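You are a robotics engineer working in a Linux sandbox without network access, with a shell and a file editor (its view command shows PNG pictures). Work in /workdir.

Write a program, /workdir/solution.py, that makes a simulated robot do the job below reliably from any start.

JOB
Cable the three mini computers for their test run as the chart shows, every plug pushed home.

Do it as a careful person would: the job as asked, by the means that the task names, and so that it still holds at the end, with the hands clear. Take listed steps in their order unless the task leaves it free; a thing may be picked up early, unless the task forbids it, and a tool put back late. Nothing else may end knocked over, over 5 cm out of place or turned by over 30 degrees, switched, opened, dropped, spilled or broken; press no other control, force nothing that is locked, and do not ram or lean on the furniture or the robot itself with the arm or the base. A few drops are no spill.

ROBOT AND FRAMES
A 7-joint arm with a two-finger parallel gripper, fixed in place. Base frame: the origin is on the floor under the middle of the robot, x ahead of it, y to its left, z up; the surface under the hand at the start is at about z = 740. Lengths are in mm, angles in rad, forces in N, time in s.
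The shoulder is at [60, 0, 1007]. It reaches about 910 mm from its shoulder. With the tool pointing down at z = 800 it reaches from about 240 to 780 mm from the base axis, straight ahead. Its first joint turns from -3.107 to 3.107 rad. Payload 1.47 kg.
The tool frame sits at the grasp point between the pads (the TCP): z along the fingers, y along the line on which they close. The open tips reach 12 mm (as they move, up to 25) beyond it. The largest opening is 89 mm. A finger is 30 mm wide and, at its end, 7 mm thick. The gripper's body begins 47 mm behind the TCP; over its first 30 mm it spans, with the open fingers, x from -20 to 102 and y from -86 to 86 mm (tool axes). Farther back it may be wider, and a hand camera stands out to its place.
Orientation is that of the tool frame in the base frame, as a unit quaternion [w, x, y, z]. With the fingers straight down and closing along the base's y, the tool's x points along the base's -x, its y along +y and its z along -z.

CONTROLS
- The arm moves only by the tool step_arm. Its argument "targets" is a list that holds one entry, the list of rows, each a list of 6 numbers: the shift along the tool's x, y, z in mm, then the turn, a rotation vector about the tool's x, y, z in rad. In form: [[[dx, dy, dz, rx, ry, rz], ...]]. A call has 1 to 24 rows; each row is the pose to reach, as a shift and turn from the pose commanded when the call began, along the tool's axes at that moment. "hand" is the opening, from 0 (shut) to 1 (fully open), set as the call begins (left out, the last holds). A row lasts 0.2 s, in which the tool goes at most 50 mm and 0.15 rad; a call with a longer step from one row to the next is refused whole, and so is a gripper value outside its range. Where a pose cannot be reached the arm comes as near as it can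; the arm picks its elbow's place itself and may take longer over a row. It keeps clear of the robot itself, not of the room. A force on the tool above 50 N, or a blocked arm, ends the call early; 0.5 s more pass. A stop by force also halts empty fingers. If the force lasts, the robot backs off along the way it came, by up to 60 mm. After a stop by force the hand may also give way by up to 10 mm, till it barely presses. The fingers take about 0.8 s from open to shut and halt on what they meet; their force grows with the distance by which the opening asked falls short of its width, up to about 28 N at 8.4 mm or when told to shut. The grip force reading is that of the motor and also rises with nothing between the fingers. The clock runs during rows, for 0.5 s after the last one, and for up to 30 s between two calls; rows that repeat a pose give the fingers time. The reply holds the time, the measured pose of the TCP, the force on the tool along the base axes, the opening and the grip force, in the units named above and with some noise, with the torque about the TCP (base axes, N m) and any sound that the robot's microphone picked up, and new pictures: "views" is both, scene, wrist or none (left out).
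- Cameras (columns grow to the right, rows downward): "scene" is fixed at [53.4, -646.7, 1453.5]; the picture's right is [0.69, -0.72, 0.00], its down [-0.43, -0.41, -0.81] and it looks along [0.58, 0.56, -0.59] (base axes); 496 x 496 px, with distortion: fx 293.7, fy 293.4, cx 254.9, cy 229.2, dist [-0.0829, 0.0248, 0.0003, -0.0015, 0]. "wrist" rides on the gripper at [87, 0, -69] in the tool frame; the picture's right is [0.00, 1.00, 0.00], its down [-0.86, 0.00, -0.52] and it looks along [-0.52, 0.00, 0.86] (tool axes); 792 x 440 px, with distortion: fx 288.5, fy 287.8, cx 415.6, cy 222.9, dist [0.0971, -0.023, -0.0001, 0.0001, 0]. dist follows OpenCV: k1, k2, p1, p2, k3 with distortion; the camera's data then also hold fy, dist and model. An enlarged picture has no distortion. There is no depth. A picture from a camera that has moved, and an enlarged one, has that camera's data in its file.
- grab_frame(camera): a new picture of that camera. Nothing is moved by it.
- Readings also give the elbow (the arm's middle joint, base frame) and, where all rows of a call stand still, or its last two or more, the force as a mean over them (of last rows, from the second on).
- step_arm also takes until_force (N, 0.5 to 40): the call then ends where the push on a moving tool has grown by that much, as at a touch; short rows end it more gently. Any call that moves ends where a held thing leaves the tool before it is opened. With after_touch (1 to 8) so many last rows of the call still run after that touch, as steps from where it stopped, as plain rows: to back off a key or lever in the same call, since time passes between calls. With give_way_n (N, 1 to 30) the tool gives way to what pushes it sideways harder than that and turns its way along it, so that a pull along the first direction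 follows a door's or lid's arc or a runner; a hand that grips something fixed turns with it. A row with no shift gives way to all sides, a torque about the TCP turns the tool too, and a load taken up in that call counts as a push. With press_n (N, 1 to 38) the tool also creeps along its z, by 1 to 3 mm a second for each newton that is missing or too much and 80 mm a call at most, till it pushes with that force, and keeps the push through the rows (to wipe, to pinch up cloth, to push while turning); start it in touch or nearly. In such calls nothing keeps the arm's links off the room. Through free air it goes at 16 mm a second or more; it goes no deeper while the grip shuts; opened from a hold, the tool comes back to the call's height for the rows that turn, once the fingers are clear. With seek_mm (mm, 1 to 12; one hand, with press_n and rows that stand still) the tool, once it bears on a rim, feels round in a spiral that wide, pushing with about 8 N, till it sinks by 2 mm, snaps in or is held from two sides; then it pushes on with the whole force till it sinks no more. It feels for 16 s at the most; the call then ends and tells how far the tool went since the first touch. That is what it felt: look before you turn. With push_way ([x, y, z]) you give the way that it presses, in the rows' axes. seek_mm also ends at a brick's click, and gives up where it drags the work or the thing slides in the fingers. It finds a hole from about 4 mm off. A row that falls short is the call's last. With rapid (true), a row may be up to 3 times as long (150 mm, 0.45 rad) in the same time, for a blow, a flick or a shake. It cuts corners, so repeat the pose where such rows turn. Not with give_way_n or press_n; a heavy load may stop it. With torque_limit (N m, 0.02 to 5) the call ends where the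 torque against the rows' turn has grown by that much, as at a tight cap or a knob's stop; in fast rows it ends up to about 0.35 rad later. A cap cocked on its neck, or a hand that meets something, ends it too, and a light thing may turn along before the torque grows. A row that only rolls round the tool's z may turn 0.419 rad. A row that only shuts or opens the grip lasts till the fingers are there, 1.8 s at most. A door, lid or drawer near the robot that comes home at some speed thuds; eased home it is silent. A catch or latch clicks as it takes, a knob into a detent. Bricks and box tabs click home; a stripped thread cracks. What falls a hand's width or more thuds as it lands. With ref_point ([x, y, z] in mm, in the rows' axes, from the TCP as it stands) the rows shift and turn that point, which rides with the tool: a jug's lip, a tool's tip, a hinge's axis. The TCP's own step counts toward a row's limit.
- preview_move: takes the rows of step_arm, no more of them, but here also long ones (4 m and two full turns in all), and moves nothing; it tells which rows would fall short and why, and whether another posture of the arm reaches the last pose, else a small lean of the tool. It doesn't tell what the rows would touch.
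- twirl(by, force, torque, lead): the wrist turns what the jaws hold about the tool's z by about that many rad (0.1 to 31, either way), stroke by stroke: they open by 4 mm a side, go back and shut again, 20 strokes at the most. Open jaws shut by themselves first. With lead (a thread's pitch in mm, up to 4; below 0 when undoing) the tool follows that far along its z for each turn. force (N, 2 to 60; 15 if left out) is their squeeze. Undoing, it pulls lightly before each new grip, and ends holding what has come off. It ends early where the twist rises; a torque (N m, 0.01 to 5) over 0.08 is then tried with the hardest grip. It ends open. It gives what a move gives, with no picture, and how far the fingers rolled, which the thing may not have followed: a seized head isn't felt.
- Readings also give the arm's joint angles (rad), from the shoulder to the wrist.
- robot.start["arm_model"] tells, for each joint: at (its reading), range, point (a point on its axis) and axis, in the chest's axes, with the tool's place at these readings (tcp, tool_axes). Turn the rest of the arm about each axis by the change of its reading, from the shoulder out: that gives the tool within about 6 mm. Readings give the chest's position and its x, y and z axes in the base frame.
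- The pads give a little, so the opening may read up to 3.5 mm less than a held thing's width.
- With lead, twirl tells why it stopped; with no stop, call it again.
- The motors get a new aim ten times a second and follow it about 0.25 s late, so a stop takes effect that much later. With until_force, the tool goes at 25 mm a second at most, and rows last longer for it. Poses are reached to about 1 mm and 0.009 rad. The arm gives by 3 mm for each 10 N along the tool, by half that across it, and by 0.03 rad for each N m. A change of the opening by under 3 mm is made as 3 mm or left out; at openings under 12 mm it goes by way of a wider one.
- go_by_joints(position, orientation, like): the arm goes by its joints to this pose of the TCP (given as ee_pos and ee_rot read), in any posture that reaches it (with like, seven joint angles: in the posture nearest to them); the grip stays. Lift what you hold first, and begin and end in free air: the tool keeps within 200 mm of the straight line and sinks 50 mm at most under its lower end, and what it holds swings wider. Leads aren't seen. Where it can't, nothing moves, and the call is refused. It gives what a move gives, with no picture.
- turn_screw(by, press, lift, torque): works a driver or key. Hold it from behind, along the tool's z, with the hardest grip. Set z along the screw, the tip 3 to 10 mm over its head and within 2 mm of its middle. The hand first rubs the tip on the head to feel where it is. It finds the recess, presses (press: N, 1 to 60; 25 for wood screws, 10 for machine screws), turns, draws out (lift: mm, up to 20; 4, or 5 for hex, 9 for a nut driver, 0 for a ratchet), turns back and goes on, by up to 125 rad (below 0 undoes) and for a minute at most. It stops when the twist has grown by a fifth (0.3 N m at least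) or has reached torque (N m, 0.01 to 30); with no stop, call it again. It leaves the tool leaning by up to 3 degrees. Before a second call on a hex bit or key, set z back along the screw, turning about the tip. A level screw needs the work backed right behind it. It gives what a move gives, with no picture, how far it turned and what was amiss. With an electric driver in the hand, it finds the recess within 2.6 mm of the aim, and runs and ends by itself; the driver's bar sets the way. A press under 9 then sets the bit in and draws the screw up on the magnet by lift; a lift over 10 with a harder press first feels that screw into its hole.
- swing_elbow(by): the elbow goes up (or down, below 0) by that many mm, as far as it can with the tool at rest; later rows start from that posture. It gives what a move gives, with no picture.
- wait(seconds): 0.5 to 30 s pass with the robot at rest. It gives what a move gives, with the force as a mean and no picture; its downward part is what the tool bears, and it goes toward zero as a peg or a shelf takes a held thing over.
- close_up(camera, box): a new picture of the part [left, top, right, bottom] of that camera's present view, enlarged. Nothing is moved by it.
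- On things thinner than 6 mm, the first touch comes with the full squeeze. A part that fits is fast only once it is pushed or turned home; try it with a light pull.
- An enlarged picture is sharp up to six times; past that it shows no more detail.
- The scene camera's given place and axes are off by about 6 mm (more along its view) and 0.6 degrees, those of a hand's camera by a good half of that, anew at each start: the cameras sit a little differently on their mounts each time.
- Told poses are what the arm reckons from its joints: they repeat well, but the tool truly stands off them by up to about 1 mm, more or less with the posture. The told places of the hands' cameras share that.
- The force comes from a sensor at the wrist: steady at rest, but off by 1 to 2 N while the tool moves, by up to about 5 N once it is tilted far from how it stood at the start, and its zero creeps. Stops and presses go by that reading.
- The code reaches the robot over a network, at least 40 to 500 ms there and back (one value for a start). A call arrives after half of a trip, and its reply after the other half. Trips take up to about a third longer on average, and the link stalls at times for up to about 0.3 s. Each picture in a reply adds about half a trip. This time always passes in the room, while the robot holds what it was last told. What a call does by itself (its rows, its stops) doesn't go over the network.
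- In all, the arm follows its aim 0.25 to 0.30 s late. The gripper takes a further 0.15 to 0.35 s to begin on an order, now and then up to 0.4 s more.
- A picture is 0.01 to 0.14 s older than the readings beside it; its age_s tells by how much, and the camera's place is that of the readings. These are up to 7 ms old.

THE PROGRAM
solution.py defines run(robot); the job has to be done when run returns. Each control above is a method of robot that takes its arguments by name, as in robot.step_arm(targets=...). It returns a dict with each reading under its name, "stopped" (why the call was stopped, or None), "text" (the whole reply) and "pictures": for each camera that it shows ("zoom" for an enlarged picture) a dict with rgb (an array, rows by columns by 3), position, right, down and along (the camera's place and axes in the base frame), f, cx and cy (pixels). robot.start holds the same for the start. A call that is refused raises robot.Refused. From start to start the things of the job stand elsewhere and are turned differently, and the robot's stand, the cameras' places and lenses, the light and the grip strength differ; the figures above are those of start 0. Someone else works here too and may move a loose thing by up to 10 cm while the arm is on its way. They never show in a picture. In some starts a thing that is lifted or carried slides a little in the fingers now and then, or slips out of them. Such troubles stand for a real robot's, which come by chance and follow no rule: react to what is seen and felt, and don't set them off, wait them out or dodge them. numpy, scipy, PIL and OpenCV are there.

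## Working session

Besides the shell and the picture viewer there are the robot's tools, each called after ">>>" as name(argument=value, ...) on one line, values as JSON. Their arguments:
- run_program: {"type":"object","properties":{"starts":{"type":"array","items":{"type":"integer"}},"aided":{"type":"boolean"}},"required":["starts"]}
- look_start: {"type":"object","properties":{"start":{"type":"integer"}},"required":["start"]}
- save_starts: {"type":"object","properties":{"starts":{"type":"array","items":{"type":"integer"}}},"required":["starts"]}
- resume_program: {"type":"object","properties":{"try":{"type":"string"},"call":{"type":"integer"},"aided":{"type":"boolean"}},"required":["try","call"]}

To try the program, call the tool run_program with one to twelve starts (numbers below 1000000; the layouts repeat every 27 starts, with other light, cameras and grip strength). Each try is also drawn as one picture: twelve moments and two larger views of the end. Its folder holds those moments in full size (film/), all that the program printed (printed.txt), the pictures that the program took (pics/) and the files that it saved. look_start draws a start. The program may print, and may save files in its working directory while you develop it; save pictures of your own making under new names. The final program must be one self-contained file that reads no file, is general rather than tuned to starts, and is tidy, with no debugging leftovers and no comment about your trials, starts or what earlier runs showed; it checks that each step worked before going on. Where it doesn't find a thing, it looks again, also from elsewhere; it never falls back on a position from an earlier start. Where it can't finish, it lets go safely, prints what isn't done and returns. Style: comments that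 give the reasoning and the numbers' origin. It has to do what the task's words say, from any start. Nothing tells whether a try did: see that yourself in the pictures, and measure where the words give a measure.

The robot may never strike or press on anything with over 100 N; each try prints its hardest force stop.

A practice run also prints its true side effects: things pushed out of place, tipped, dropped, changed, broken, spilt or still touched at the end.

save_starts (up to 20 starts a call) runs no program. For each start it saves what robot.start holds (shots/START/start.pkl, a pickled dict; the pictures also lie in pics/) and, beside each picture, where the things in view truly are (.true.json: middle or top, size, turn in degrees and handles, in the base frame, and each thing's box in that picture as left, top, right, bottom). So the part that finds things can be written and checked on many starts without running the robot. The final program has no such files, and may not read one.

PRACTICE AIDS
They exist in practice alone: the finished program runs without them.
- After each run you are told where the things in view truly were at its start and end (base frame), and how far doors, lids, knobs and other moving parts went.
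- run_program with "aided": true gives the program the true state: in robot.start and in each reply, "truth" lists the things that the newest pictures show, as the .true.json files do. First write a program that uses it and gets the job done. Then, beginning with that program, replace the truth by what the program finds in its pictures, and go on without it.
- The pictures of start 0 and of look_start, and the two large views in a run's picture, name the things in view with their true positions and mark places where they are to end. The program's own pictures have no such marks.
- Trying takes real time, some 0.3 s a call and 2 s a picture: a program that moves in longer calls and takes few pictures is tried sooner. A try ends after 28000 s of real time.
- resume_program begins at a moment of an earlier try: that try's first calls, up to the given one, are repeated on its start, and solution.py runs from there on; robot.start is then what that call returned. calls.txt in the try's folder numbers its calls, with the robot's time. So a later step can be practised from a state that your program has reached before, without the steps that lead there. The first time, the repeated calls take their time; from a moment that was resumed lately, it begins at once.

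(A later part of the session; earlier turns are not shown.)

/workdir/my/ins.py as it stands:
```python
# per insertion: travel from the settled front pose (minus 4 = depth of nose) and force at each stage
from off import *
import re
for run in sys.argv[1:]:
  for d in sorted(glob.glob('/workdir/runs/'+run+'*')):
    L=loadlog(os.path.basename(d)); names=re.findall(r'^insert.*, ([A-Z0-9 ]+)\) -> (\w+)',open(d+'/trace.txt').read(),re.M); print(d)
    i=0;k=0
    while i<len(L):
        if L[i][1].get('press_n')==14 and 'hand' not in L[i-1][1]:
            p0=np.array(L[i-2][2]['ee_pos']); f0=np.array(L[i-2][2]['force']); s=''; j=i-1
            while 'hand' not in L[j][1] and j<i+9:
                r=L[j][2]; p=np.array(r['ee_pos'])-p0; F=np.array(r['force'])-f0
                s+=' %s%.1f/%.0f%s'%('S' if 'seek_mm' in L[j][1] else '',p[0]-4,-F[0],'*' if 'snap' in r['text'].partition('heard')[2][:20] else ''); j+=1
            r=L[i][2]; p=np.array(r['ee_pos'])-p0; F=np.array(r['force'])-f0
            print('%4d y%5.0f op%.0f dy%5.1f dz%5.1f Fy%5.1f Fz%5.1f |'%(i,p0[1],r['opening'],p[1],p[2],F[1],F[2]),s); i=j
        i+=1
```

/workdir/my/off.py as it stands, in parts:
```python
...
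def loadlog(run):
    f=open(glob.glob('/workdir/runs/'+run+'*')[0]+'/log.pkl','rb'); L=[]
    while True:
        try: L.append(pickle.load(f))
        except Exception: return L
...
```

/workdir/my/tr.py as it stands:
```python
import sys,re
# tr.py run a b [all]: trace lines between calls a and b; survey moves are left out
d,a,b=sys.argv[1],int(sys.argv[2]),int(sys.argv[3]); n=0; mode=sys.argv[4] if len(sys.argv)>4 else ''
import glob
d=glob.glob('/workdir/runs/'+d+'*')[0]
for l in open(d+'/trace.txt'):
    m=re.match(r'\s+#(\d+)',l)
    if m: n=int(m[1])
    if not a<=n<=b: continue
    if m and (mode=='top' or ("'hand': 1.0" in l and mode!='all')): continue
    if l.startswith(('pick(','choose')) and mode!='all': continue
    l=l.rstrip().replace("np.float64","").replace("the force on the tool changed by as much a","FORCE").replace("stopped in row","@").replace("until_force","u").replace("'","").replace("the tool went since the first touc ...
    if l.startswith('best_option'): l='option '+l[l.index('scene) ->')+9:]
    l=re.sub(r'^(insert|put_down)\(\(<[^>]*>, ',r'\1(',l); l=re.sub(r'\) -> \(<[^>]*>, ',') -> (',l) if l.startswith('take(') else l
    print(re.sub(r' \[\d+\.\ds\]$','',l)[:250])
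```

```bash
cd /workdir/my; python3 tr.py 011_start28 225 300 | cut -c1-200; python3 ins.py 011_start28 011_start33
```

```text
#225 528s {hand: 0.26} [608.6, -33.4, 808.2] F [-0.4, -0.2, 0.8] op 22.9 j -0.487 -3.002
#226 531s {u: 5.0} [605.9, -33.9, 847.6] F [-0.7, -0.1, 0.7] op 22.9 j -0.518 -3.037
take_stock(6 views, (2), 434.38) -> (scene, (Lead(<yellow [540.5 455.  746.4] y12 p0 r2 s0.86 > <yellow [549.  414.2 746.4] y12 p0 r-3 s0.88 > n86)))
option  (1.81, <yellow [540.5 455.  746.4] y12 p0 r2 s0.86 >, MONITOR VIDEO, -1, <grasp c1.4 b6 (5, 5) t0.08  e[17. 17.]>, True)
#235 551s {hand: (0.35)} [542.9, 468.4, 847.6] F [-0.6, -0.4, 0.6] op 31.3 j 0.403 -2.299
#236 554s {u: 5.0} [548.0, 469.7, 781.5] F [-1.0, -0.2, 0.7] op 31.3 j 0.428 -2.272
#237 556s {u: 5.0} [531.9, 452.5, 781.5] F [-1.0, 0.2, 0.3] op 31.3 j 0.379 -2.244
#238 558s {u: 4} [532.2, 452.4, 766.1] F [-0.9, -0.5, 1.0] op 31.3 j 0.382 -2.257
#239 559s {hand: 0.0} [532.2, 452.4, 766.3] F [-1.1, -0.5, 1.3] op 20.8 j 0.382 -2.257
#240 560s {u: 5.0} [532.6, 453.3, 772.2] F [-0.9, -0.1, 1.0] op 20.8 j 0.38 -2.26
#241 562s {u: 5.0} [549.3, 470.6, 772.0] F [-0.9, -0.2, 0.6] op 20.8 j 0.433 -2.29
take(<yellow [540.3 455.  746.4] y12 p-0 r4 s0.91 >, <grasp c1.4 b6 (5, 5) t0.08  e[17. 17.]>) -> ([-7.  0. 21.], 0.07)
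#242 566s {u: 5.0} [549.1, 470.3, 851.9] F [-0.8, -0.1, 0.9] op 20.8 j 0.421 -2.325
#243 569s {u: 5.0} [586.4, 424.4, 847.1] F [-1.2, -0.2, 0.6] op 20.8 j 0.358 -2.203
#244 572s {u: 5.0} [594.1, 424.1, 808.8] F [-0.9, -0.1, 0.7] op 20.8 j 0.367 -2.201
#245 573s {} [599.1, 424.7, 808.5] F [-4.9, -1.0, 0.0] op 20.8 j 0.375 -2.215
#246 576s {press_n: 14} [601.8, 424.9, 808.6] F [-13.8, -5.0, 3.5] op 20.8 j 0.382 -2.227
#247 578s {press_n: 22} [606.2, 425.1, 808.7] F [-21.2, -6.7, 5.8] op 20.8 j 0.389 -2.241   heard: snap
#248 581s {press_n: 30} [606.7, 425.2, 808.6] F [-30.9, -9.6, 6.4] op 21.2 j 0.394 -2.255
#249 582s {} [606.4, 424.9, 808.2] F [-11.1, 0.0, 0.6] op 21.2 j 0.384 -2.244
push_home([1. 0. 0.], [-0.9 -0.1  0.7], 8) -> True
insert([-7.  0. 21.], 0.07), MONITOR VIDEO) -> True
#250 584s {hand: 0.33} [606.4, 425.0, 808.3] F [-1.1, 0.3, 1.1] op 28.8 j 0.382 -2.244
#251 586s {u: 5.0} [605.3, 422.7, 847.1] F [-1.0, -0.2, 0.4] op 28.8 j 0.372 -2.246
#252 588s {hand: 0.46} [606.3, 422.0, 846.9] F [-1.4, 0.0, 0.2] op 40.7 j 0.372 -2.248
#253 589s {u: 10.0} [597.8, 422.1, 844.5] F [-1.1, -0.3, 0.8] op 40.7 j 0.363 -2.231
take_stock(6 views, (2), 414.24) -> (scene, (Lead(<yellow [614.9 425.  787.4] y0 p0 r0 s0.90 MONITOR VIDEO> <yellow [595.8 401.8 746.4] y8 p0 r-5 s0.81 > n87)))
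option  (4.56, <yellow [595.8 401.8 746.4] y8 p0 r-5 s0.81 >, GREEN VIDEO, -1, <grasp c2.8 b10 (5, 5) t0.40  e[-17. -17.]>, True)
#262 608s {hand: (0.35)} [527.4, 377.2, 849.2] F [-1.1, 0.2, 1.0] op 31.3 j 0.262 -1.943
#263 612s {u: 5.0} [548.1, 380.2, 782.8] F [-1.3, 0.1, 0.9] op 31.3 j 0.405 -1.621
#264 613s {u: 5.0} [564.8, 397.3, 782.3] F [-1.9, -0.8, 0.7] op 30.9 j 0.412 -1.677
#265 615s {u: 4} [572.9, 398.3, 769.6] F [-2.1, -0.6, 1.0] op 30.9 j 0.419 -1.669
#266 616s {hand: 0.0} [572.9, 398.7, 770.0] F [-1.0, 0.5, 1.4] op 20.4 j 0.417 -1.684
#267 618s {u: 5.0} [572.4, 398.0, 775.5] F [-1.4, 0.1, 0.8] op 20.4 j 0.41 -1.698
#268 619s {u: 5.0} [555.2, 381.1, 775.4] F [-1.2, -0.1, 0.6] op 20.4 j 0.405 -1.641
take(<yellow [594.9 401.8 748.7] y8 p6 r-8 s0.82 >, <grasp c2.8 b10 (5, 5) t0.40  e[-17. -17.]>) -> ([-9.  -0.  29.8], 0.40)
#269 623s {u: 5.0} [555.4, 380.6, 852.5] F [-1.4, 0.0, 0.3] op 20.4 j 0.318 -1.843
#270 637s {u: 5.0} [574.9, 57.4, 850.2] F [-1.2, 0.2, 0.7] op 20.4 j -0.391 -2.658
#271 640s {u: 5.0} [581.0, 57.8, 813.5] F [-5.4, -0.4, 1.1] op 20.8 j -0.286 -2.496  @ 1: FORCE
insert([-9.  -0.  29.8], 0.40), GREEN VIDEO) -> False
free_spot(Lead(<yellow [614.9 425.  787.4] y0 p0 r0 s0.90 MONITOR VIDEO> <yellow [594.9 401.8 748.7] y8 p6 r-8 s0.82 > n87), <yellow [594.9 401.8 748.7] y8 p6 r-8 s0.82 >, scene, array) -> [-60  40   
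#272 641s {u: 5.0} [581.7, 60.8, 814.5] F [-1.9, -0.6, 0.9] op 20.4 j -0.272 -2.482  @ 1: FORCE
#273 642s {u: 4} [582.0, 60.7, 813.7] F [-1.7, -0.5, -0.4] op 20.4 j -0.276 -2.484  @ 1: FORCE
#274 643s {u: 4} [581.8, 60.7, 812.3] F [-1.4, -0.3, -0.8] op 20.4 j -0.272 -2.478  @ 3: FORCE
#275 645s {hand: (0.35)} [582.9, 61.4, 813.2] F [-0.8, 0.4, 0.8] op 30.9 j -0.274 -2.482
#276 647s {u: 5.0} [576.6, 60.9, 845.2] F [-1.0, -0.2, 0.4] op 30.9 j -0.379 -2.625
put_down([-9.  -0.  29.8], 0.40), [535.8 441.8 746.4], 0.69) -> None
take_stock(6 views, (2), 61.11) -> (scene, ())
take_stock(6 views, (2), 61.11) -> (scene, ())
take_stock(12 views, (2), 61.11) -> (scene, ())
/workdir/runs/011_start28
  48 y  348 op15 dy  0.2 dz -0.6 Fy -2.6 Fz  3.1 |  2.0/2 8.0/12 12.4/22* 12.8/30 12.6/8
  72 y  220 op15 dy  0.9 dz  0.1 Fy -2.6 Fz  5.1 |  1.8/1 7.8/14 12.4/23* 12.9/30 12.7/9
  98 y  311 op15 dy  0.8 dz -0.3 Fy -1.6 Fz  2.6 |  1.7/0 11.1/9* 12.5/22 12.4/6
 119 y   93 op15 dy  0.5 dz -0.9 Fy  0.7 Fz  2.5 |  1.1/1 10.4/8 12.6/22* 13.2/29 12.8/7
 144 y -201 op12 dy  0.9 dz -0.2 Fy  2.5 Fz  2.7 |  0.8/3 4.3/13 9.1/22* 9.4/28 9.2/8
 169 y   22 op12 dy -0.1 dz  0.1 Fy -0.2 Fz  3.5 |  1.2/3 8.9/11* 9.1/22 8.9/3
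 194 y  275 op15 dy  1.0 dz -0.1 Fy -3.8 Fz  3.2 |  1.4/0 8.4/12 13.1/20* 13.5/29 13.3/10
 221 y  -34 op15 dy  0.6 dz -1.2 Fy  0.1 Fz  3.6 |  1.5/0 11.1/10 13.4/21* 14.3/28 14.1/8
 246 y  424 op21 dy  0.8 dz -0.2 Fy -4.9 Fz  2.8 |  1.0/4 3.7/13 8.1/20* 8.6/30 8.3/10
 485 y -164 op12 dy -0.2 dz -0.3 Fy  1.7 Fz  3.5 |  0.6/3 7.6/11* 8.8/23 8.7/4
 506 y  148 op12 dy  0.4 dz  0.2 Fy -1.3 Fz  4.7 |  1.0/1 8.3/14* 8.5/23 8.2/3
 527 y -236 op12 dy  0.0 dz -0.5 Fy  4.3 Fz  3.8 |  0.7/3 4.0/14 8.8/21* 9.1/29 8.9/9
 587 y -106 op12 dy  0.3 dz -0.8 Fy  1.5 Fz  3.9 |  0.0/4 2.9/13 8.2/23* 11.5/30 11.1/9
/workdir/runs/011_start33
  45 y  300 op15 dy -1.0 dz -1.9 Fy -3.5 Fz  2.1 |  0.3/3 6.1/13 6.9/23 13.2/28* 15.9/38 15.3/12
  70 y  173 op15 dy -1.1 dz -0.3 Fy -4.4 Fz  5.3 |  1.1/2 7.3/16 11.4/22* 12.2/31 11.9/7
  97 y  263 op15 dy  0.1 dz -1.2 Fy -4.4 Fz  1.2 |  1.3/-0 10.9/11 12.7/24* 13.2/30 12.9/9
 124 y   46 op15 dy -1.2 dz -0.5 Fy -3.4 Fz  3.4 |  0.0/1 9.7/10* 11.4/24 11.2/4
 148 y  227 op15 dy -0.6 dz -0.2 Fy -2.5 Fz  0.7 |  1.5/0 11.1/10 13.0/22* 13.4/31 13.0/8
 170 y  -80 op15 dy -0.4 dz -0.4 Fy -0.6 Fz  5.2 |  -1.3/7 -1.2/15 -1.4/3 0.1/1 S8.4/1 10.6/18 13.7/30* 16.0/36 15.3/9
 203 y  376 op21 dy  1.7 dz  0.1 Fy -1.8 Fz  3.9 |  -0.8/4 -0.5/14 -0.8/6 -1.1/4 S3.5/1 4.2/24 4.7/30 15.6/2* 16.1/39 15.7/10
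 232 y   10 op21 dy  0.2 dz -1.7 Fy  0.1 Fz  3.9 |  -0.5/4 0.0/14 -0.2/4 -0.4/3 S7.0/0 15.9/23 15.9/29 16.1/38 16.3/39 16.4/44
 385 y -212 op12 dy -1.7 dz -2.2 Fy  2.0 Fz  2.8 |  0.7/2 1.2/16 0.7/6 0.4/4 S6.5/2 7.0/22 7.5/32 9.6/38 11.1/39 14.8/37
 444 y  100 op12 dy -0.5 dz -1.0 Fy -2.0 Fz  4.1 |  1.9/3 6.2/14 10.5/24* 10.9/30 10.6/8
 471 y -249 op12 dy -0.7 dz  0.6 Fy  1.7 Fz  5.2 |  -0.8/5 2.2/15 7.6/24* 8.0/32 7.7/10
 498 y  -26 op12 dy -1.7 dz -0.1 Fy -0.9 Fz  5.3 |  0.3/4 3.4/15 8.8/24* 9.1/30 8.8/9
 522 y -285 op12 dy -0.6 dz -0.4 Fy  3.5 Fz  5.9 |  1.4/2 1.8/16 1.6/5 1.6/0 S7.1/8 10.1/23* 10.6/30 10.3/10
 569 y -153 op12 dy -1.0 dz  0.0 Fy -0.5 Fz  4.5 |  -0.2/3 8.2/12* 8.5/22 8.4/8
```

```bash
cd /workdir/my; python3 tr.py 011_start33 192 312 | cut -c1-180 | sed 's/ j -*[0-9.]* -*[0-9.]*//' | grep -v "^take_stock\|^free_spot"; python3 - <<'E'
from off import *
for run in ('010_start0','010_start24','011_start28','011_start29','011_start32','011_start33','011_start34','011_start36','011_start38','011_start39'):
    L=loadlog(run); print(run,np.median([r['finger_force'] for n,k,r in L if k.get('press_n')==14]), set(l[:40] for n,k,r in L for l in r.get('text','').splitlines() if l.startswith('heard')), set((r.get('stopped') or '').partition(':')[2][:45] for n,k,r in L))
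E
```

```text
#192 442s {u: 5.0} [547.9, 401.2, 784.0] F [0.6, -0.3, 0.3] op 31.5
#193 443s {u: 5.0} [548.5, 402.7, 783.9] F [0.4, -0.2, -0.3] op 31.5
#194 445s {u: 4} [551.5, 402.0, 770.5] F [0.4, -0.2, 0.2] op 31.5
#195 447s {hand: 0.0} [551.4, 401.9, 770.3] F [0.5, 0.0, 0.1] op 21.2
#196 448s {u: 5.0} [551.1, 401.8, 775.8] F [0.4, -0.2, -0.2] op 21.2
#197 449s {u: 5.0} [575.2, 401.2, 775.2] F [0.4, -0.3, -0.2] op 21.2
take(<yellow [561.8 399.4 750.4] y-13 p8 r-11 s0.87 >, <grasp c1.4 b6 (5, 5) t0.08  e[24.  0.]>) -> ([-6.8 -0.  21.6], 0.08)
#198 453s {u: 5.0} [575.1, 401.2, 852.0] F [0.4, -0.3, -0.6] op 21.2
#199 455s {u: 5.0} [586.6, 375.6, 850.1] F [0.3, 0.1, 0.2] op 20.7
#200 457s {u: 5.0} [595.0, 375.0, 812.6] F [0.2, 0.0, -0.1] op 20.7
#201 458s {u: 5.0} [594.8, 376.0, 812.4] F [-0.1, -0.6, -0.6] op 20.7
#202 460s {} [598.0, 376.0, 813.2] F [-4.0, -0.6, 0.7] op 20.7
#203 462s {press_n: 14} [598.3, 377.7, 812.5] F [-13.7, -2.4, 3.3] op 20.7
#204 463s {} [598.0, 377.5, 812.3] F [-5.9, 0.4, 0.8] op 20.7
#205 464s {} [597.7, 376.4, 812.1] F [-4.2, 1.4, -0.5] op 20.7
#206 475s {press_n: 16, seek_mm: 6} [602.3, 375.8, 816.9] F [-1.0, -1.7, 0.5] op 20.7  @ 9: it sank and bears again, or is held from t went: [4.6, 0.1, 4.6]
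#207 478s {press_n: 22} [603.0, 376.1, 817.4] F [-23.6, -9.9, 8.1] op 20.7
#208 480s {press_n: 30} [603.5, 376.1, 817.7] F [-29.9, -9.7, 7.8] op 21.2
#209 483s {press_n: 38} [614.4, 375.6, 818.2] F [-2.3, -2.3, 2.2] op 0.0  @ 9: the force on the tool passed its limit at  heard: snap stops so far: 1, the hardest at
#210 485s {press_n: 38} [614.9, 375.9, 818.5] F [-39.1, -18.9, 12.2] op 0.0   stops so far: 1, the hardest at 50 N
#211 486s {} [614.5, 375.8, 818.2] F [-10.1, -5.8, 3.3] op 0.0   stops so far: 1, the hardest at 50 N
push_home([1. 0. 0.], [-0.1 -0.6 -0.6], 6) -> True
insert([-6.8 -0.  21.6], 0.08), MONITOR VIDEO) -> True
#212 488s {hand: 0.33} [614.5, 375.5, 818.2] F [0.3, -0.2, 0.0] op 28.8   stops so far: 1, the hardest at 50 N
#213 490s {u: 5.0} [612.6, 375.9, 846.6] F [0.3, -0.4, 0.2] op 28.8   stops so far: 1, the hardest at 50 N
option  (3.07, <yellow [595.6 342.9 749.7] y1 p9 r-3 s0.76 >, GREEN VIDEO, -1, <grasp c1.4 b6 (2, 6) t0.40  e[0. 0.]>, True)
#222 508s {hand: (0.33)} [527.2, 339.0, 851.7] F [0.5, -0.5, -0.2] op 29.2   stops so far: 1, the hardest at 50 N
#223 512s {u: 5.0} [567.2, 339.9, 784.6] F [0.4, -0.4, 0.2] op 29.2   stops so far: 1, the hardest at 50 N
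#224 514s {u: 4} [576.0, 340.5, 771.7] F [0.6, -0.5, 0.1] op 29.2   stops so far: 1, the hardest at 50 N
#225 515s {hand: 0.0} [575.8, 340.3, 771.4] F [0.6, -0.5, 0.3] op 21.2   stops so far: 1, the hardest at 50 N
take(<yellow [595.7 342.9 749.9] y1 p9 r-6 s0.78 >, <grasp c1.4 b6 (2, 6) t0.40  e[0. 0.]>) -> ([-6.1  0.  28.7], 0.40)
#226 519s {u: 5.0} [575.8, 340.4, 847.9] F [0.5, -0.5, -0.1] op 21.2   stops so far: 1, the hardest at 50 N
#227 533s {u: 5.0} [579.8, 10.7, 852.8] F [0.6, 0.1, -0.3] op 21.2   stops so far: 1, the hardest at 50 N
#228 535s {u: 5.0} [587.3, 9.8, 815.0] F [0.5, -0.3, -0.2] op 20.7   stops so far: 1, the hardest at 50 N
#229 536s {u: 5.0} [587.5, 8.9, 814.8] F [0.7, 0.0, 0.1] op 20.7   stops so far: 1, the hardest at 50 N
#230 537s {u: 5.0} [587.1, 10.2, 814.3] F [0.5, -0.7, -0.2] op 20.7   stops so far: 1, the hardest at 50 N
#231 539s {} [590.6, 9.7, 813.4] F [-4.0, 0.0, 0.9] op 20.7   stops so far: 1, the hardest at 50 N
#232 541s {press_n: 14} [591.1, 10.4, 812.6] F [-13.0, -0.6, 3.7] op 20.7   stops so far: 1, the hardest at 50 N
#233 542s {} [590.9, 10.3, 812.6] F [-3.5, -0.1, -0.6] op 20.7   stops so far: 1, the hardest at 50 N
#234 544s {} [590.7, 9.2, 814.3] F [-2.4, 0.2, -0.2] op 20.7   stops so far: 1, the hardest at 50 N
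#235 557s {press_n: 16, seek_mm: 6} [598.1, 11.6, 812.0] F [0.4, -0.4, 0.0] op 20.7  @ 9: it sank and bears again, or is held from t went: [7.2, 2.4, -2.7] stops so 
#236 559s {press_n: 22} [607.0, 13.3, 814.6] F [-22.3, -0.9, 15.9] op 20.7   stops so far: 1, the hardest at 50 N
#237 562s {press_n: 30} [607.0, 13.3, 814.7] F [-28.9, -0.8, 11.8] op 20.7   stops so far: 1, the hardest at 50 N
#238 564s {press_n: 38} [607.2, 13.3, 814.9] F [-37.3, -1.4, 12.4] op 20.7   stops so far: 1, the hardest at 50 N
#239 567s {press_n: 38} [607.4, 13.3, 815.1] F [-38.7, -1.6, 8.7] op 20.7   stops so far: 1, the hardest at 50 N
#240 568s {} [607.5, 13.3, 815.1] F [-43.9, -1.6, 11.4] op 20.7   stops so far: 1, the hardest at 50 N
#241 570s {} [607.0, 13.2, 814.6] F [-12.4, 0.8, -1.9] op 20.7   stops so far: 1, the hardest at 50 N
push_home([1. 0. 0.], [ 0.5 -0.7 -0.2], 7) -> False
#242 571s {} [606.9, 12.8, 816.7] F [-5.0, 0.3, -1.2] op 20.7   stops so far: 1, the hardest at 50 N
#243 574s {u: 6} [581.3, 12.4, 820.0] F [0.6, -0.1, -0.1] op 20.7   stops so far: 1, the hardest at 50 N
#244 576s {u: 5.0} [580.4, 8.9, 853.3] F [0.5, -0.2, -0.4] op 20.7   stops so far: 1, the hardest at 50 N
insert([-6.1  0.  28.7], 0.40), GREEN VIDEO) -> False
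#245 592s {u: 5.0} [524.0, 372.5, 853.8] F [0.6, -0.3, 0.0] op 20.7   stops so far: 1, the hardest at 50 N
#246 595s {u: 4} [523.8, 372.7, 791.1] F [0.4, -0.8, 1.2] op 20.7  @ 2: FORCE stops so far: 1, the hardest at 50 N
#247 597s {u: 4} [523.7, 372.7, 791.1] F [0.5, -0.4, 0.6] op 20.7  @ 2: FORCE stops so far: 1, the hardest at 50 N
#248 598s {hand: (0.35)} [523.6, 372.8, 791.0] F [0.3, -0.4, 0.1] op 30.8   stops so far: 1, the hardest at 50 N
#249 601s {u: 5.0} [517.9, 372.6, 846.0] F [0.2, -0.5, 0.3] op 30.8   stops so far: 1, the hardest at 50 N
put_down([-6.1  0.  28.7], 0.40), [535.6 382.9 749.7], 0.62) -> None
option  (3.50, <yellow [526.2 394.1 757.3] y94 p-7 r-2 s0.62 >, GREEN VIDEO, 1, <grasp c1.5 b6 (5, 5) t0.08  e[ 0. 24.]>, True)
#257 616s {} [541.1, 286.6, 900.3] F [0.1, -0.2, 0.0] op 88.8   stops so far: 1, the hardest at 50 N
#259 626s go_b {} [380.1, -80.4, 999.9] F [0.5, -0.2, 0.0] op 88.8   stops so far: 1, the hardest at 50 N
#261 632s {hand: (0.35)} [528.6, 415.3, 857.6] F [0.6, -0.2, 0.0] op 30.4   stops so far: 1, the hardest at 50 N
#262 635s {u: 5.0} [527.0, 421.9, 794.8] F [1.2, -0.1, 0.2] op 30.4   stops so far: 1, the hardest at 50 N
#263 637s {u: 5.0} [526.8, 397.1, 794.2] F [0.6, -0.3, -0.2] op 30.4   stops so far: 1, the hardest at 50 N
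#264 639s {u: 4} [527.2, 393.3, 779.9] F [0.9, -0.4, -0.5] op 30.4   stops so far: 1, the hardest at 50 N
#265 640s {hand: 0.0} [526.9, 393.8, 780.3] F [0.5, -0.1, 0.0] op 22.8   stops so far: 1, the hardest at 50 N
#266 641s {hand: (0.35)} [526.9, 393.7, 780.2] F [0.7, -0.1, -0.2] op 30.8   stops so far: 1, the hardest at 50 N
#267 645s {u: 5.0} [520.6, 393.2, 847.3] F [0.5, -0.5, -0.3] op 30.8   stops so far: 1, the hardest at 50 N
take(<yellow [526.3 393.6 757.2] y86 p-21 r-6 s0.79 >, <grasp c1.5 b6 (5, 5) t0.08  e[ 0. 24.]>) -> None
#269 648s {} [520.8, 393.2, 900.5] F [0.7, -0.2, 0.1] op 88.3   stops so far: 1, the hardest at 50 N
#271 658s go_b {} [380.5, 80.6, 1000.3] F [0.7, -0.3, -0.1] op 88.3   stops so far: 1, the hardest at 50 N
option  (2.54, <yellow [526.2 393.9 757.3] y88 p-18 r-1 s0.79 >, GREEN VIDEO, 1, <grasp c0.6 b6 (5, 5) t0.08  e[0. 0.]>, True)
#278 672s {} [533.9, 430.1, 901.0] F [0.6, -0.2, 0.0] op 88.3   stops so far: 1, the hardest at 50 N
#280 682s go_b {} [380.2, -79.6, 1000.4] F [0.6, 0.0, -0.1] op 88.3   stops so far: 1, the hardest at 50 N
#282 687s {hand: (0.16)} [504.8, 316.9, 867.7] F [0.6, -0.1, 0.0] op 14.5   stops so far: 1, the hardest at 50 N
#283 691s {u: 5.0} [507.2, 321.7, 803.2] F [0.8, -0.4, -0.2] op 14.5   stops so far: 1, the hardest at 50 N
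#284 693s {u: 4} [507.3, 322.3, 787.8] F [0.6, -0.1, -0.2] op 14.5   stops so far: 1, the hardest at 50 N
#285 694s {hand: 0.0} [508.3, 322.5, 787.6] F [0.3, -0.1, -0.1] op 3.7   stops so far: 1, the hardest at 50 N
take(<yellow [508.2 323.9 768.7] y53 p0 r0 s0.00 >, <grasp c0.4 b0 (5, 5) t0.08  e[0. 0.]>) -> ([ 0.4  0.  18.6], 0.08)
#286 695s {u: 5.0} [507.9, 322.4, 795.5] F [0.5, -0.5, 0.2] op 3.7   stops so far: 1, the hardest at 50 N
#287 698s {u: 5.0} [450.4, 339.1, 795.5] F [1.0, -0.3, 0.1] op 3.7   stops so far: 1, the hardest at 50 N
#288 699s {hand: 0.18} [450.1, 339.3, 795.4] F [0.9, -0.3, -0.1] op 15.6   stops so far: 1, the hardest at 50 N
#289 702s {u: 5.0} [444.2, 338.7, 846.9] F [0.8, -0.1, -0.2] op 15.6   stops so far: 1, the hardest at 50 N
pull_out(Lead(<yellow [468.3 410.5 757.3] y88 p-18 r-1 s0.79 > <yellow [614.6 375.8 789.7] y0 p0 r0 s0.90 MONITOR VIDEO> n87), <yellow [468.3 410.5 757.3] y88 p-18 r-1 s0.79 >, sce
#291 705s {} [443.9, 338.1, 900.4] F [0.6, -0.2, -0.1] op 88.8   stops so far: 1, the hardest at 50 N
#293 714s go_b {} [380.2, 80.1, 1000.1] F [0.6, -0.3, -0.1] op 88.8   stops so far: 1, the hardest at 50 N
option  (6.24, <yellow [509.4 393.2 752.1] y88 p-13 r-4 s0.81 >, GREEN VIDEO, 1, <grasp c4.2 b6 (5, 5) t0.08  e[25. 25.]>, True)
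#301 731s {hand: (0.16)} [459.3, 304.4, 855.9] F [0.9, 0.0, 0.0] op 14.0   stops so far: 1, the hardest at 50 N
#302 735s {u: 5.0} [465.3, 306.0, 791.3] F [0.8, -0.3, 0.0] op 14.0   stops so far: 1, the hardest at 50 N
#303 736s {u: 4} [466.3, 306.3, 774.6] F [1.0, -0.3, -0.1] op 14.0   stops so far: 1, the hardest at 50 N
#304 738s {hand: 0.0} [466.4, 306.4, 774.7] F [0.9, -0.2, -0.1] op 3.7   stops so far: 1, the hardest at 50 N
take(<yellow [466.7 306.9 756.7] y21 p0 r0 s0.00 >, <grasp c0.4 b0 (5, 5) t0.08  e[0. 0.]>) -> ([ 0.6  0.  17.7], 0.08)
#305 739s {u: 5.0} [466.5, 305.9, 783.4] F [1.1, -0.2, -0.2] op 3.7   stops so far: 1, the hardest at 50 N
#306 742s {u: 5.0} [425.7, 350.1, 783.3] F [1.0, -0.4, -0.2] op 3.7   stops so far: 1, the hardest at 50 N
#307 743s {hand: 0.18} [425.9, 350.1, 783.3] F [0.9, -0.5, 0.0] op 16.1   stops so far: 1, the hardest at 50 N
#308 747s {u: 5.0} [420.2, 350.0, 846.4] F [0.4, -0.7, -0.5] op 15.6   stops so far: 1, the hardest at 50 N
pull_out(Lead(<yellow [468.6 436.8 752.1] y88 p-13 r-4 s0.81 > <yellow [614.6 375.8 789.7] y0 p0 r0 s0.90 MONITOR VIDEO> n86), <yellow [468.6 436.8 752.1] y88 p-13 r-4 s0.81 >, sce
010_start0 28.05 {'heard: snap'} {'', ' the force on the tool changed by as much as '}
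010_start24 27.9 {'heard: snap'} {'', ' the force on the tool changed by as much as '}
011_start28 28.1 {'heard: snap'} {'', ' the force on the tool changed by as much as '}
011_start29 27.9 {'heard: snap'} {'', ' it sank and bears again, or is held from two', ' the force on the tool changed by as much as '}
011_start32 27.95 {'heard: snap'} {'', ' the force on the tool changed by as much as '}
011_start33 27.9 {'heard: snap'} {'', ' the force on the tool passed its limit at 50', ' it sank and bears again, or is held from two', ' the force on the tool changed by as much as '}
011_start34 28.0 {'heard: snap'} {'', ' it sank and bears again, or is held from two'}
011_start36 27.7 {'heard: snap'} {'', ' the force on the tool changed by as much as '}
011_start38 28.1 {'heard: snap'} {'', ' the force on the tool changed by as much as '}
011_start39 27.8 {'heard: snap'} {''}
```

```bash
cd /workdir/my; ls; wc -l src/*.py; cat build.sh; cat src/a_head.py src/e_arm.py
```

```text
a.png
b.png
base.py
build.sh
cal1.py
cal7.pkl
cam.py
cov.py
debug.py
exp1.py
ins.py
kin.py
lab1.py
lab2.py
mont.py
off.py
prep7.py
rect7.py
scene_m0.png
scene_m1.png
show7.py
src
src_v1
t.py
t2.py
t3.py
t4.py
t5.py
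t6.py
t7.py
t8.py
tr.py
w8.pkl
wrist_m0.png
wrist_m1.png
wrist_m2.png
wrist_m3.png
  150 src/a_head.py
  124 src/b_view.py
  149 src/c_rail.py
  244 src/d_scene.py
  108 src/e_arm.py
   76 src/f_grasp.py
  544 src/g_job.py
 1395 total
#!/bin/bash
# build.sh [dev]: concatenates the sources into solution.py
cd /workdir/my
python3 - "$@" <<'P'
import glob,sys
s='\n\n'.join(open(f).read().rstrip('\n')+'\n' for f in sorted(glob.glob('src/*.py')))
if len(sys.argv)>1: s+='\nINHAND = %s\n'%('inhand' in sys.argv)+open('debug.py').read()
open('/workdir/solution.py','w').write(s); print(len(s.splitlines()),'lines')
P
"""Cable three mini computers as their test chart shows.

All lengths are in mm and all places in the robot's base frame.  The sockets
face the robot along -x; "left" is +y.
"""
import itertools
import re
from collections import Counter, namedtuple

import cv2
import numpy as np
from scipy import ndimage
from scipy.optimize import least_squares
from scipy.spatial import cKDTree
from scipy.spatial.transform import Rotation

# ---------------------------------------------------------------- the equipment

# Catalogue sizes: body width and height, nose length, half size of the socket's mouth.
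Kind = namedtuple("Kind", "width height nose mouth")
NET = Kind(15.0, 13.0, 12.0, (6.5, 4.6))
VIDEO = Kind(21.0, 12.0, 8.0, (7.7, 2.9))
POWER = Kind(12.0, 12.0, 8.0, (3.4, 3.4))
BODY = 28.0          # length of every plug's body
BOOT = 12.0          # the tapered sleeve behind the body
CORD_RADIUS = 2.25

# Pixel classes.  A lead is known by its colour.
UNKNOWN, BENCH, YELLOW, RED, GREEN, BLUE, BLACK = range(7)
COLOURS = (YELLOW, RED, GREEN, BLUE, BLACK)
KIND = {YELLOW: VIDEO, RED: NET, GREEN: NET, BLUE: NET, BLACK: POWER}
CORD_LENGTH = {YELLOW: 430.0, RED: 390.0, GREEN: 390.0, BLUE: 390.0, BLACK: 390.0}   # boot to boot

# The boxes on the rail: their middles, measured along the rail from the green
# computer, and their sockets from left to right.
COMPUTER = (("NET", NET), ("VIDEO", VIDEO), ("12V", POWER))
BOXES = {
    "MONITOR": (367.3, (("VIDEO", VIDEO),)),
    "NETWORK": (254.3, (("1", NET), ("2", NET), ("3", NET))),
    "RED": (127.1, COMPUTER),
    "GREEN": (0.0, COMPUTER),
    "BLUE": (-127.1, COMPUTER),
    "HUB": (-258.1, (("A", POWER), ("B", POWER), ("C", POWER))),
}
PITCH = 36.0         # from socket to socket within a box
SOCKET_HEIGHT = 47.0  # above the bench
BOX_BOTTOM, BOX_TOP = -22.0, 27.0   # from the sockets' height

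Socket = namedtuple("Socket", "box along kind")
SOCKETS = {f"{box} {label}": Socket(box, middle + PITCH * ((len(row) - 1) / 2 - i), kind)
           for box, (middle, row) in BOXES.items() for i, (label, kind) in enumerate(row)}

# The chart on the wall, each line with its left socket first.
Link = namedtuple("Link", "colour left right")
CHART = (
    Link(YELLOW, "MONITOR VIDEO", "GREEN VIDEO"),
    Link(RED, "NETWORK 1", "RED NET"),
    Link(GREEN, "NETWORK 2", "GREEN NET"),
    Link(BLUE, "NETWORK 3", "BLUE NET"),
    Link(BLACK, "RED 12V", "HUB A"),
    Link(BLACK, "GREEN 12V", "HUB B"),
    Link(BLACK, "BLUE 12V", "HUB C"),
)


# ---------------------------------------------------------------- geometry

def unit(v):
    return v / (np.linalg.norm(v, axis=-1, keepdims=True) + 1e-12)


def wrap(angle):
    return (angle + np.pi) % (2 * np.pi) - np.pi


def heading(yaw):
    return np.stack([np.cos(yaw), np.sin(yaw), np.zeros_like(yaw)], -1)


def frame(yaw, pitch=0.0, roll=0.0):
    """Axes (columns) of a thing that points along yaw with its nose up by pitch."""
    return Rotation.from_euler("ZYX", [yaw, -pitch, roll]).as_matrix()


def tool_frame(yaw=0.0, tilt=0.0, roll=0.0):
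    """Fingers down and tilted forward, with the camera behind them."""
    return frame(yaw, tilt, roll) @ np.diag([-1.0, 1.0, -1.0])


def turn(rotation_vector):
    return Rotation.from_rotvec(rotation_vector).as_matrix()


def told_pose(reply):
    w, x, y, z = reply["ee_rot"]
    return np.array(reply["ee_pos"], float), Rotation.from_quat([x, y, z, w]).as_matrix()


def lattice(*axes):
    return np.stack(np.meshgrid(*axes, indexing="ij"), -1)


class ArmModel:
    """The arm's geometry, and the small errors of its joints' zeros and of its camera's mount."""

    def __init__(self, start):
        model = start["arm_model"]
        chest, origin = np.array(start["chest axes"]).T, np.array(start["chest position"])
        self.zero = np.array(model["at"])
        self.limits = np.array(model["range"]).T
        self.points = np.array(model["point"]) @ chest.T + origin
        self.axes = unit(np.array(model["axis"]) @ chest.T)
        self.tcp, self.tool = chest @ model["tcp"] + origin, chest @ np.array(model["tool_axes"]).T
        self.errors = np.zeros(13)   # seven joints; the camera's shift and turn in the tool's axes

    def forward(self, joints):
        """The tool's place and axes, and its shift and turn per radian of each joint."""
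        axes, shift, points, spins = np.eye(3), np.zeros(3), [], []
        for point, axis, step in zip(self.points, self.axes, turn(self.axes * (joints - self.zero)[:, None])):
            points.append(axes @ point + shift)
            spins.append(axes @ axis)
            shift, axes = shift + axes @ (point - step @ point), axes @ step
        tcp = axes @ self.tcp + shift
        return tcp, axes @ self.tool, np.c_[np.cross(spins, tcp - np.array(points)), spins].T

    def inverse(self, tcp, tool, joints):
        """Joint angles near the given ones that reach the pose, or None."""
        low, high = self.limits[0] + 0.08, self.limits[1] - 0.08
        scale = np.array([1, 1, 1, 200, 200, 200])     # a radian counts as 200 mm
        joints = np.array(joints, float)
        for _ in range(60):
            place, axes, jacobian = self.forward(joints)
            miss = np.r_[tcp - place, Rotation.from_matrix(tool @ axes.T).as_rotvec()] * scale
            if np.linalg.norm(miss) < 0.3:
                return joints
            jacobian = jacobian * scale[:, None]
            for _ in range(3):
                step = jacobian.T @ np.linalg.solve(jacobian @ jacobian.T + 25 * np.eye(6), miss)
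                stuck = ((joints <= low) & (step < 0)) | ((joints >= high) & (step > 0))
                if not stuck.any():
                    break
                jacobian[:, stuck] = 0
            joints = np.clip(joints + step * min(1, 0.3 / (abs(step).max() + 1e-9)), low, high)
        return None

    def true_pose(self, told, jacobian):
        error = jacobian @ self.errors[:7]
        return told[0] + error[:3], turn(error[3:]) @ told[1]


# ---------------------------------------------------------------- the arm

FULLY_OPEN = 89.0
CAMERA_SEAT = np.array([87.0, 0.0, -69.0])
GIVE = 0.35          # mm per N by which the arm yields when it pushes level


class Arm:
    """Moves in true coordinates: the told pose, corrected by the arm's model."""

    def __init__(self, robot):
        self.robot, self.model = robot, ArmModel(robot.start)
        self.heard = Counter()      # a plug snaps as it goes home, and pops as it comes out
        self.note(robot.start)

    def note(self, reply):
        self.reply, self.joints = reply, np.array(reply["joint angles"])
        self.tcp, self.tool = self.model.true_pose(told_pose(reply), self.model.forward(self.joints)[2])
        self.opening, self.force = reply["opening"], np.array(reply["force"], float)
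        self.miss = np.zeros(6)
        for line in reply.get("text", "").splitlines():
            if line.startswith("heard"):
                self.heard.update(re.findall("snap|pop", line))
        # With the camera toward the robot the last joint is near one of its two ends.
        self.side = 1 if self.joints[6] > 0 else -1

    def posture(self, tcp, tool, side):
        """Joint angles for the pose with the last joint at this end, or None if it is not in easy reach."""
        bearing, yaw = np.arctan2(tcp[1], tcp[0]), np.arctan2(-tool[0, 1], tool[1, 1])
        # Swinging the elbow out takes the wrist about 0.3 rad past its end, less with the arm stretched.
        if not -2.6 < side * wrap(bearing - yaw) < np.interp(np.hypot(*tcp[:2]), (600, 740), (0.35, 0.12)):
            return None
        seed = bearing + 0.6 * side, 0.6, -0.7 * side, 1.9, 0.5 * side, 0.9, 2.6 * side
        joints = self.model.inverse(tcp, tool, seed)
        return joints if joints is not None and joints[3] > 0.8 else None

    def take_side(self, side, anew=False):
        """Have the wrist at this end and the shoulder unwound; turn high over the bench, far from the monitor."""
        wound = abs(wrap(self.joints[0] - np.arctan2(self.tcp[1], self.tcp[0]))) > 1.3
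        if side == self.side and not wound and not anew:
            return
        tcp, tool = np.array([380.0, -80.0 * side, 1000.0]), tool_frame()
        self.move(np.r_[self.tcp[:2], max(self.tcp[2], 900)])
        self.move(np.r_[tcp[0], self.tcp[1].clip(-150, 150), tcp[2]], opening=FULLY_OPEN)
        x, y, z, w = Rotation.from_matrix(tool).as_quat()
        self.note(self.robot.go_by_joints(position=tcp.tolist(), orientation=[w, x, y, z],
                                          like=self.posture(tcp, tool, side).tolist()))

    def way_to(self, tcp, tool):
        """The shift and turn to that pose, in the tool's axes."""
        return np.r_[(tcp - self.tcp) @ self.tool, Rotation.from_matrix(self.tool.T @ tool).as_rotvec()]

    def is_at(self, tcp, tool, tolerance):
        """Within tolerance mm, a turn counted at the end of a 60 mm lever."""
        way = self.way_to(tcp, tool)
        return max(np.linalg.norm(way[:3]), 60 * np.linalg.norm(way[3:])) < tolerance

    def move(self, tcp, tool=None, stride=45.0, guard=None, opening=None, look=False):
        """Go straight to the pose, stride mm a row, stopping at guard N.  True if it got there."""
        tool = self.tool if tool is None else tool
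        options = {} if guard is None else {"until_force": guard}
        if opening is not None:
            options["hand"] = opening / FULLY_OPEN
        while True:
            # Rows count from the commanded pose, which is not told.  Of the last move's miss
            # about half is chance, and by that much the commanded pose differs from the read one.
            way = self.way_to(tcp, tool) - self.miss / 2
            count = 1 + int(max(np.linalg.norm(way[:3]) / stride, np.linalg.norm(way[3:]) / 0.13))
            shares = np.minimum(np.arange(1, count + 1 + look) / count, 1)    # a picture waits a row
            last = len(shares) <= 24
            views = {"views": "wrist"} if look and last else {}
            before = self.tcp, self.tool
            self.note(self.robot.step_arm(targets=[np.outer(shares[:24], way).tolist()], **options, **views))
            if self.reply["stopped"]:
                return False
            if self.is_at(tcp, tool, 5) and last:
                self.miss = self.way_to(tcp, tool)
                return True
            if last or self.is_at(*before, 4):
                return False

    def settle(self, tcp, tool, guard, tolerance):
        """A move ends up to a millimetre or two off; short ones take that out."""
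        for _ in range(3):
            if self.is_at(tcp, tool, tolerance) or not self.move(tcp, tool, guard=guard):
                break
        return self.is_at(tcp, tool, 2.5)

    def nudge(self, shift, rows=1, **options):
        """Shift the commanded pose, whatever the load, and stay there for some rows."""
        self.note(self.robot.step_arm(targets=[[[*(shift @ self.tool).tolist(), 0.0, 0.0, 0.0]] * rows], **options))

    def press(self, way, force, shift=np.zeros(3), **seek):
        self.nudge(shift, 9, press_n=force, push_way=(way @ self.tool).tolist(), **seek)

    def ease(self, way, rest):
        """Take back nearly all of a push along way; rest is what the sensor reads without one."""
        self.nudge(0.9 * GIVE * way * min((self.force - rest) @ way, 0), 2)

    def grip(self, opening):
        self.nudge(np.zeros(3), hand=opening / FULLY_OPEN)

    def look(self, tcp, tool):
        """Go there with the fingers wide open, and take a picture."""
        self.move(tcp, tool, opening=FULLY_OPEN, look=True)
        if "wrist" not in self.reply["pictures"] or self.opening < FULLY_OPEN - 3:
            self.nudge(np.zeros(3), 3, hand=1.0, views="wrist")
        return View(self.reply, self.model)
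```

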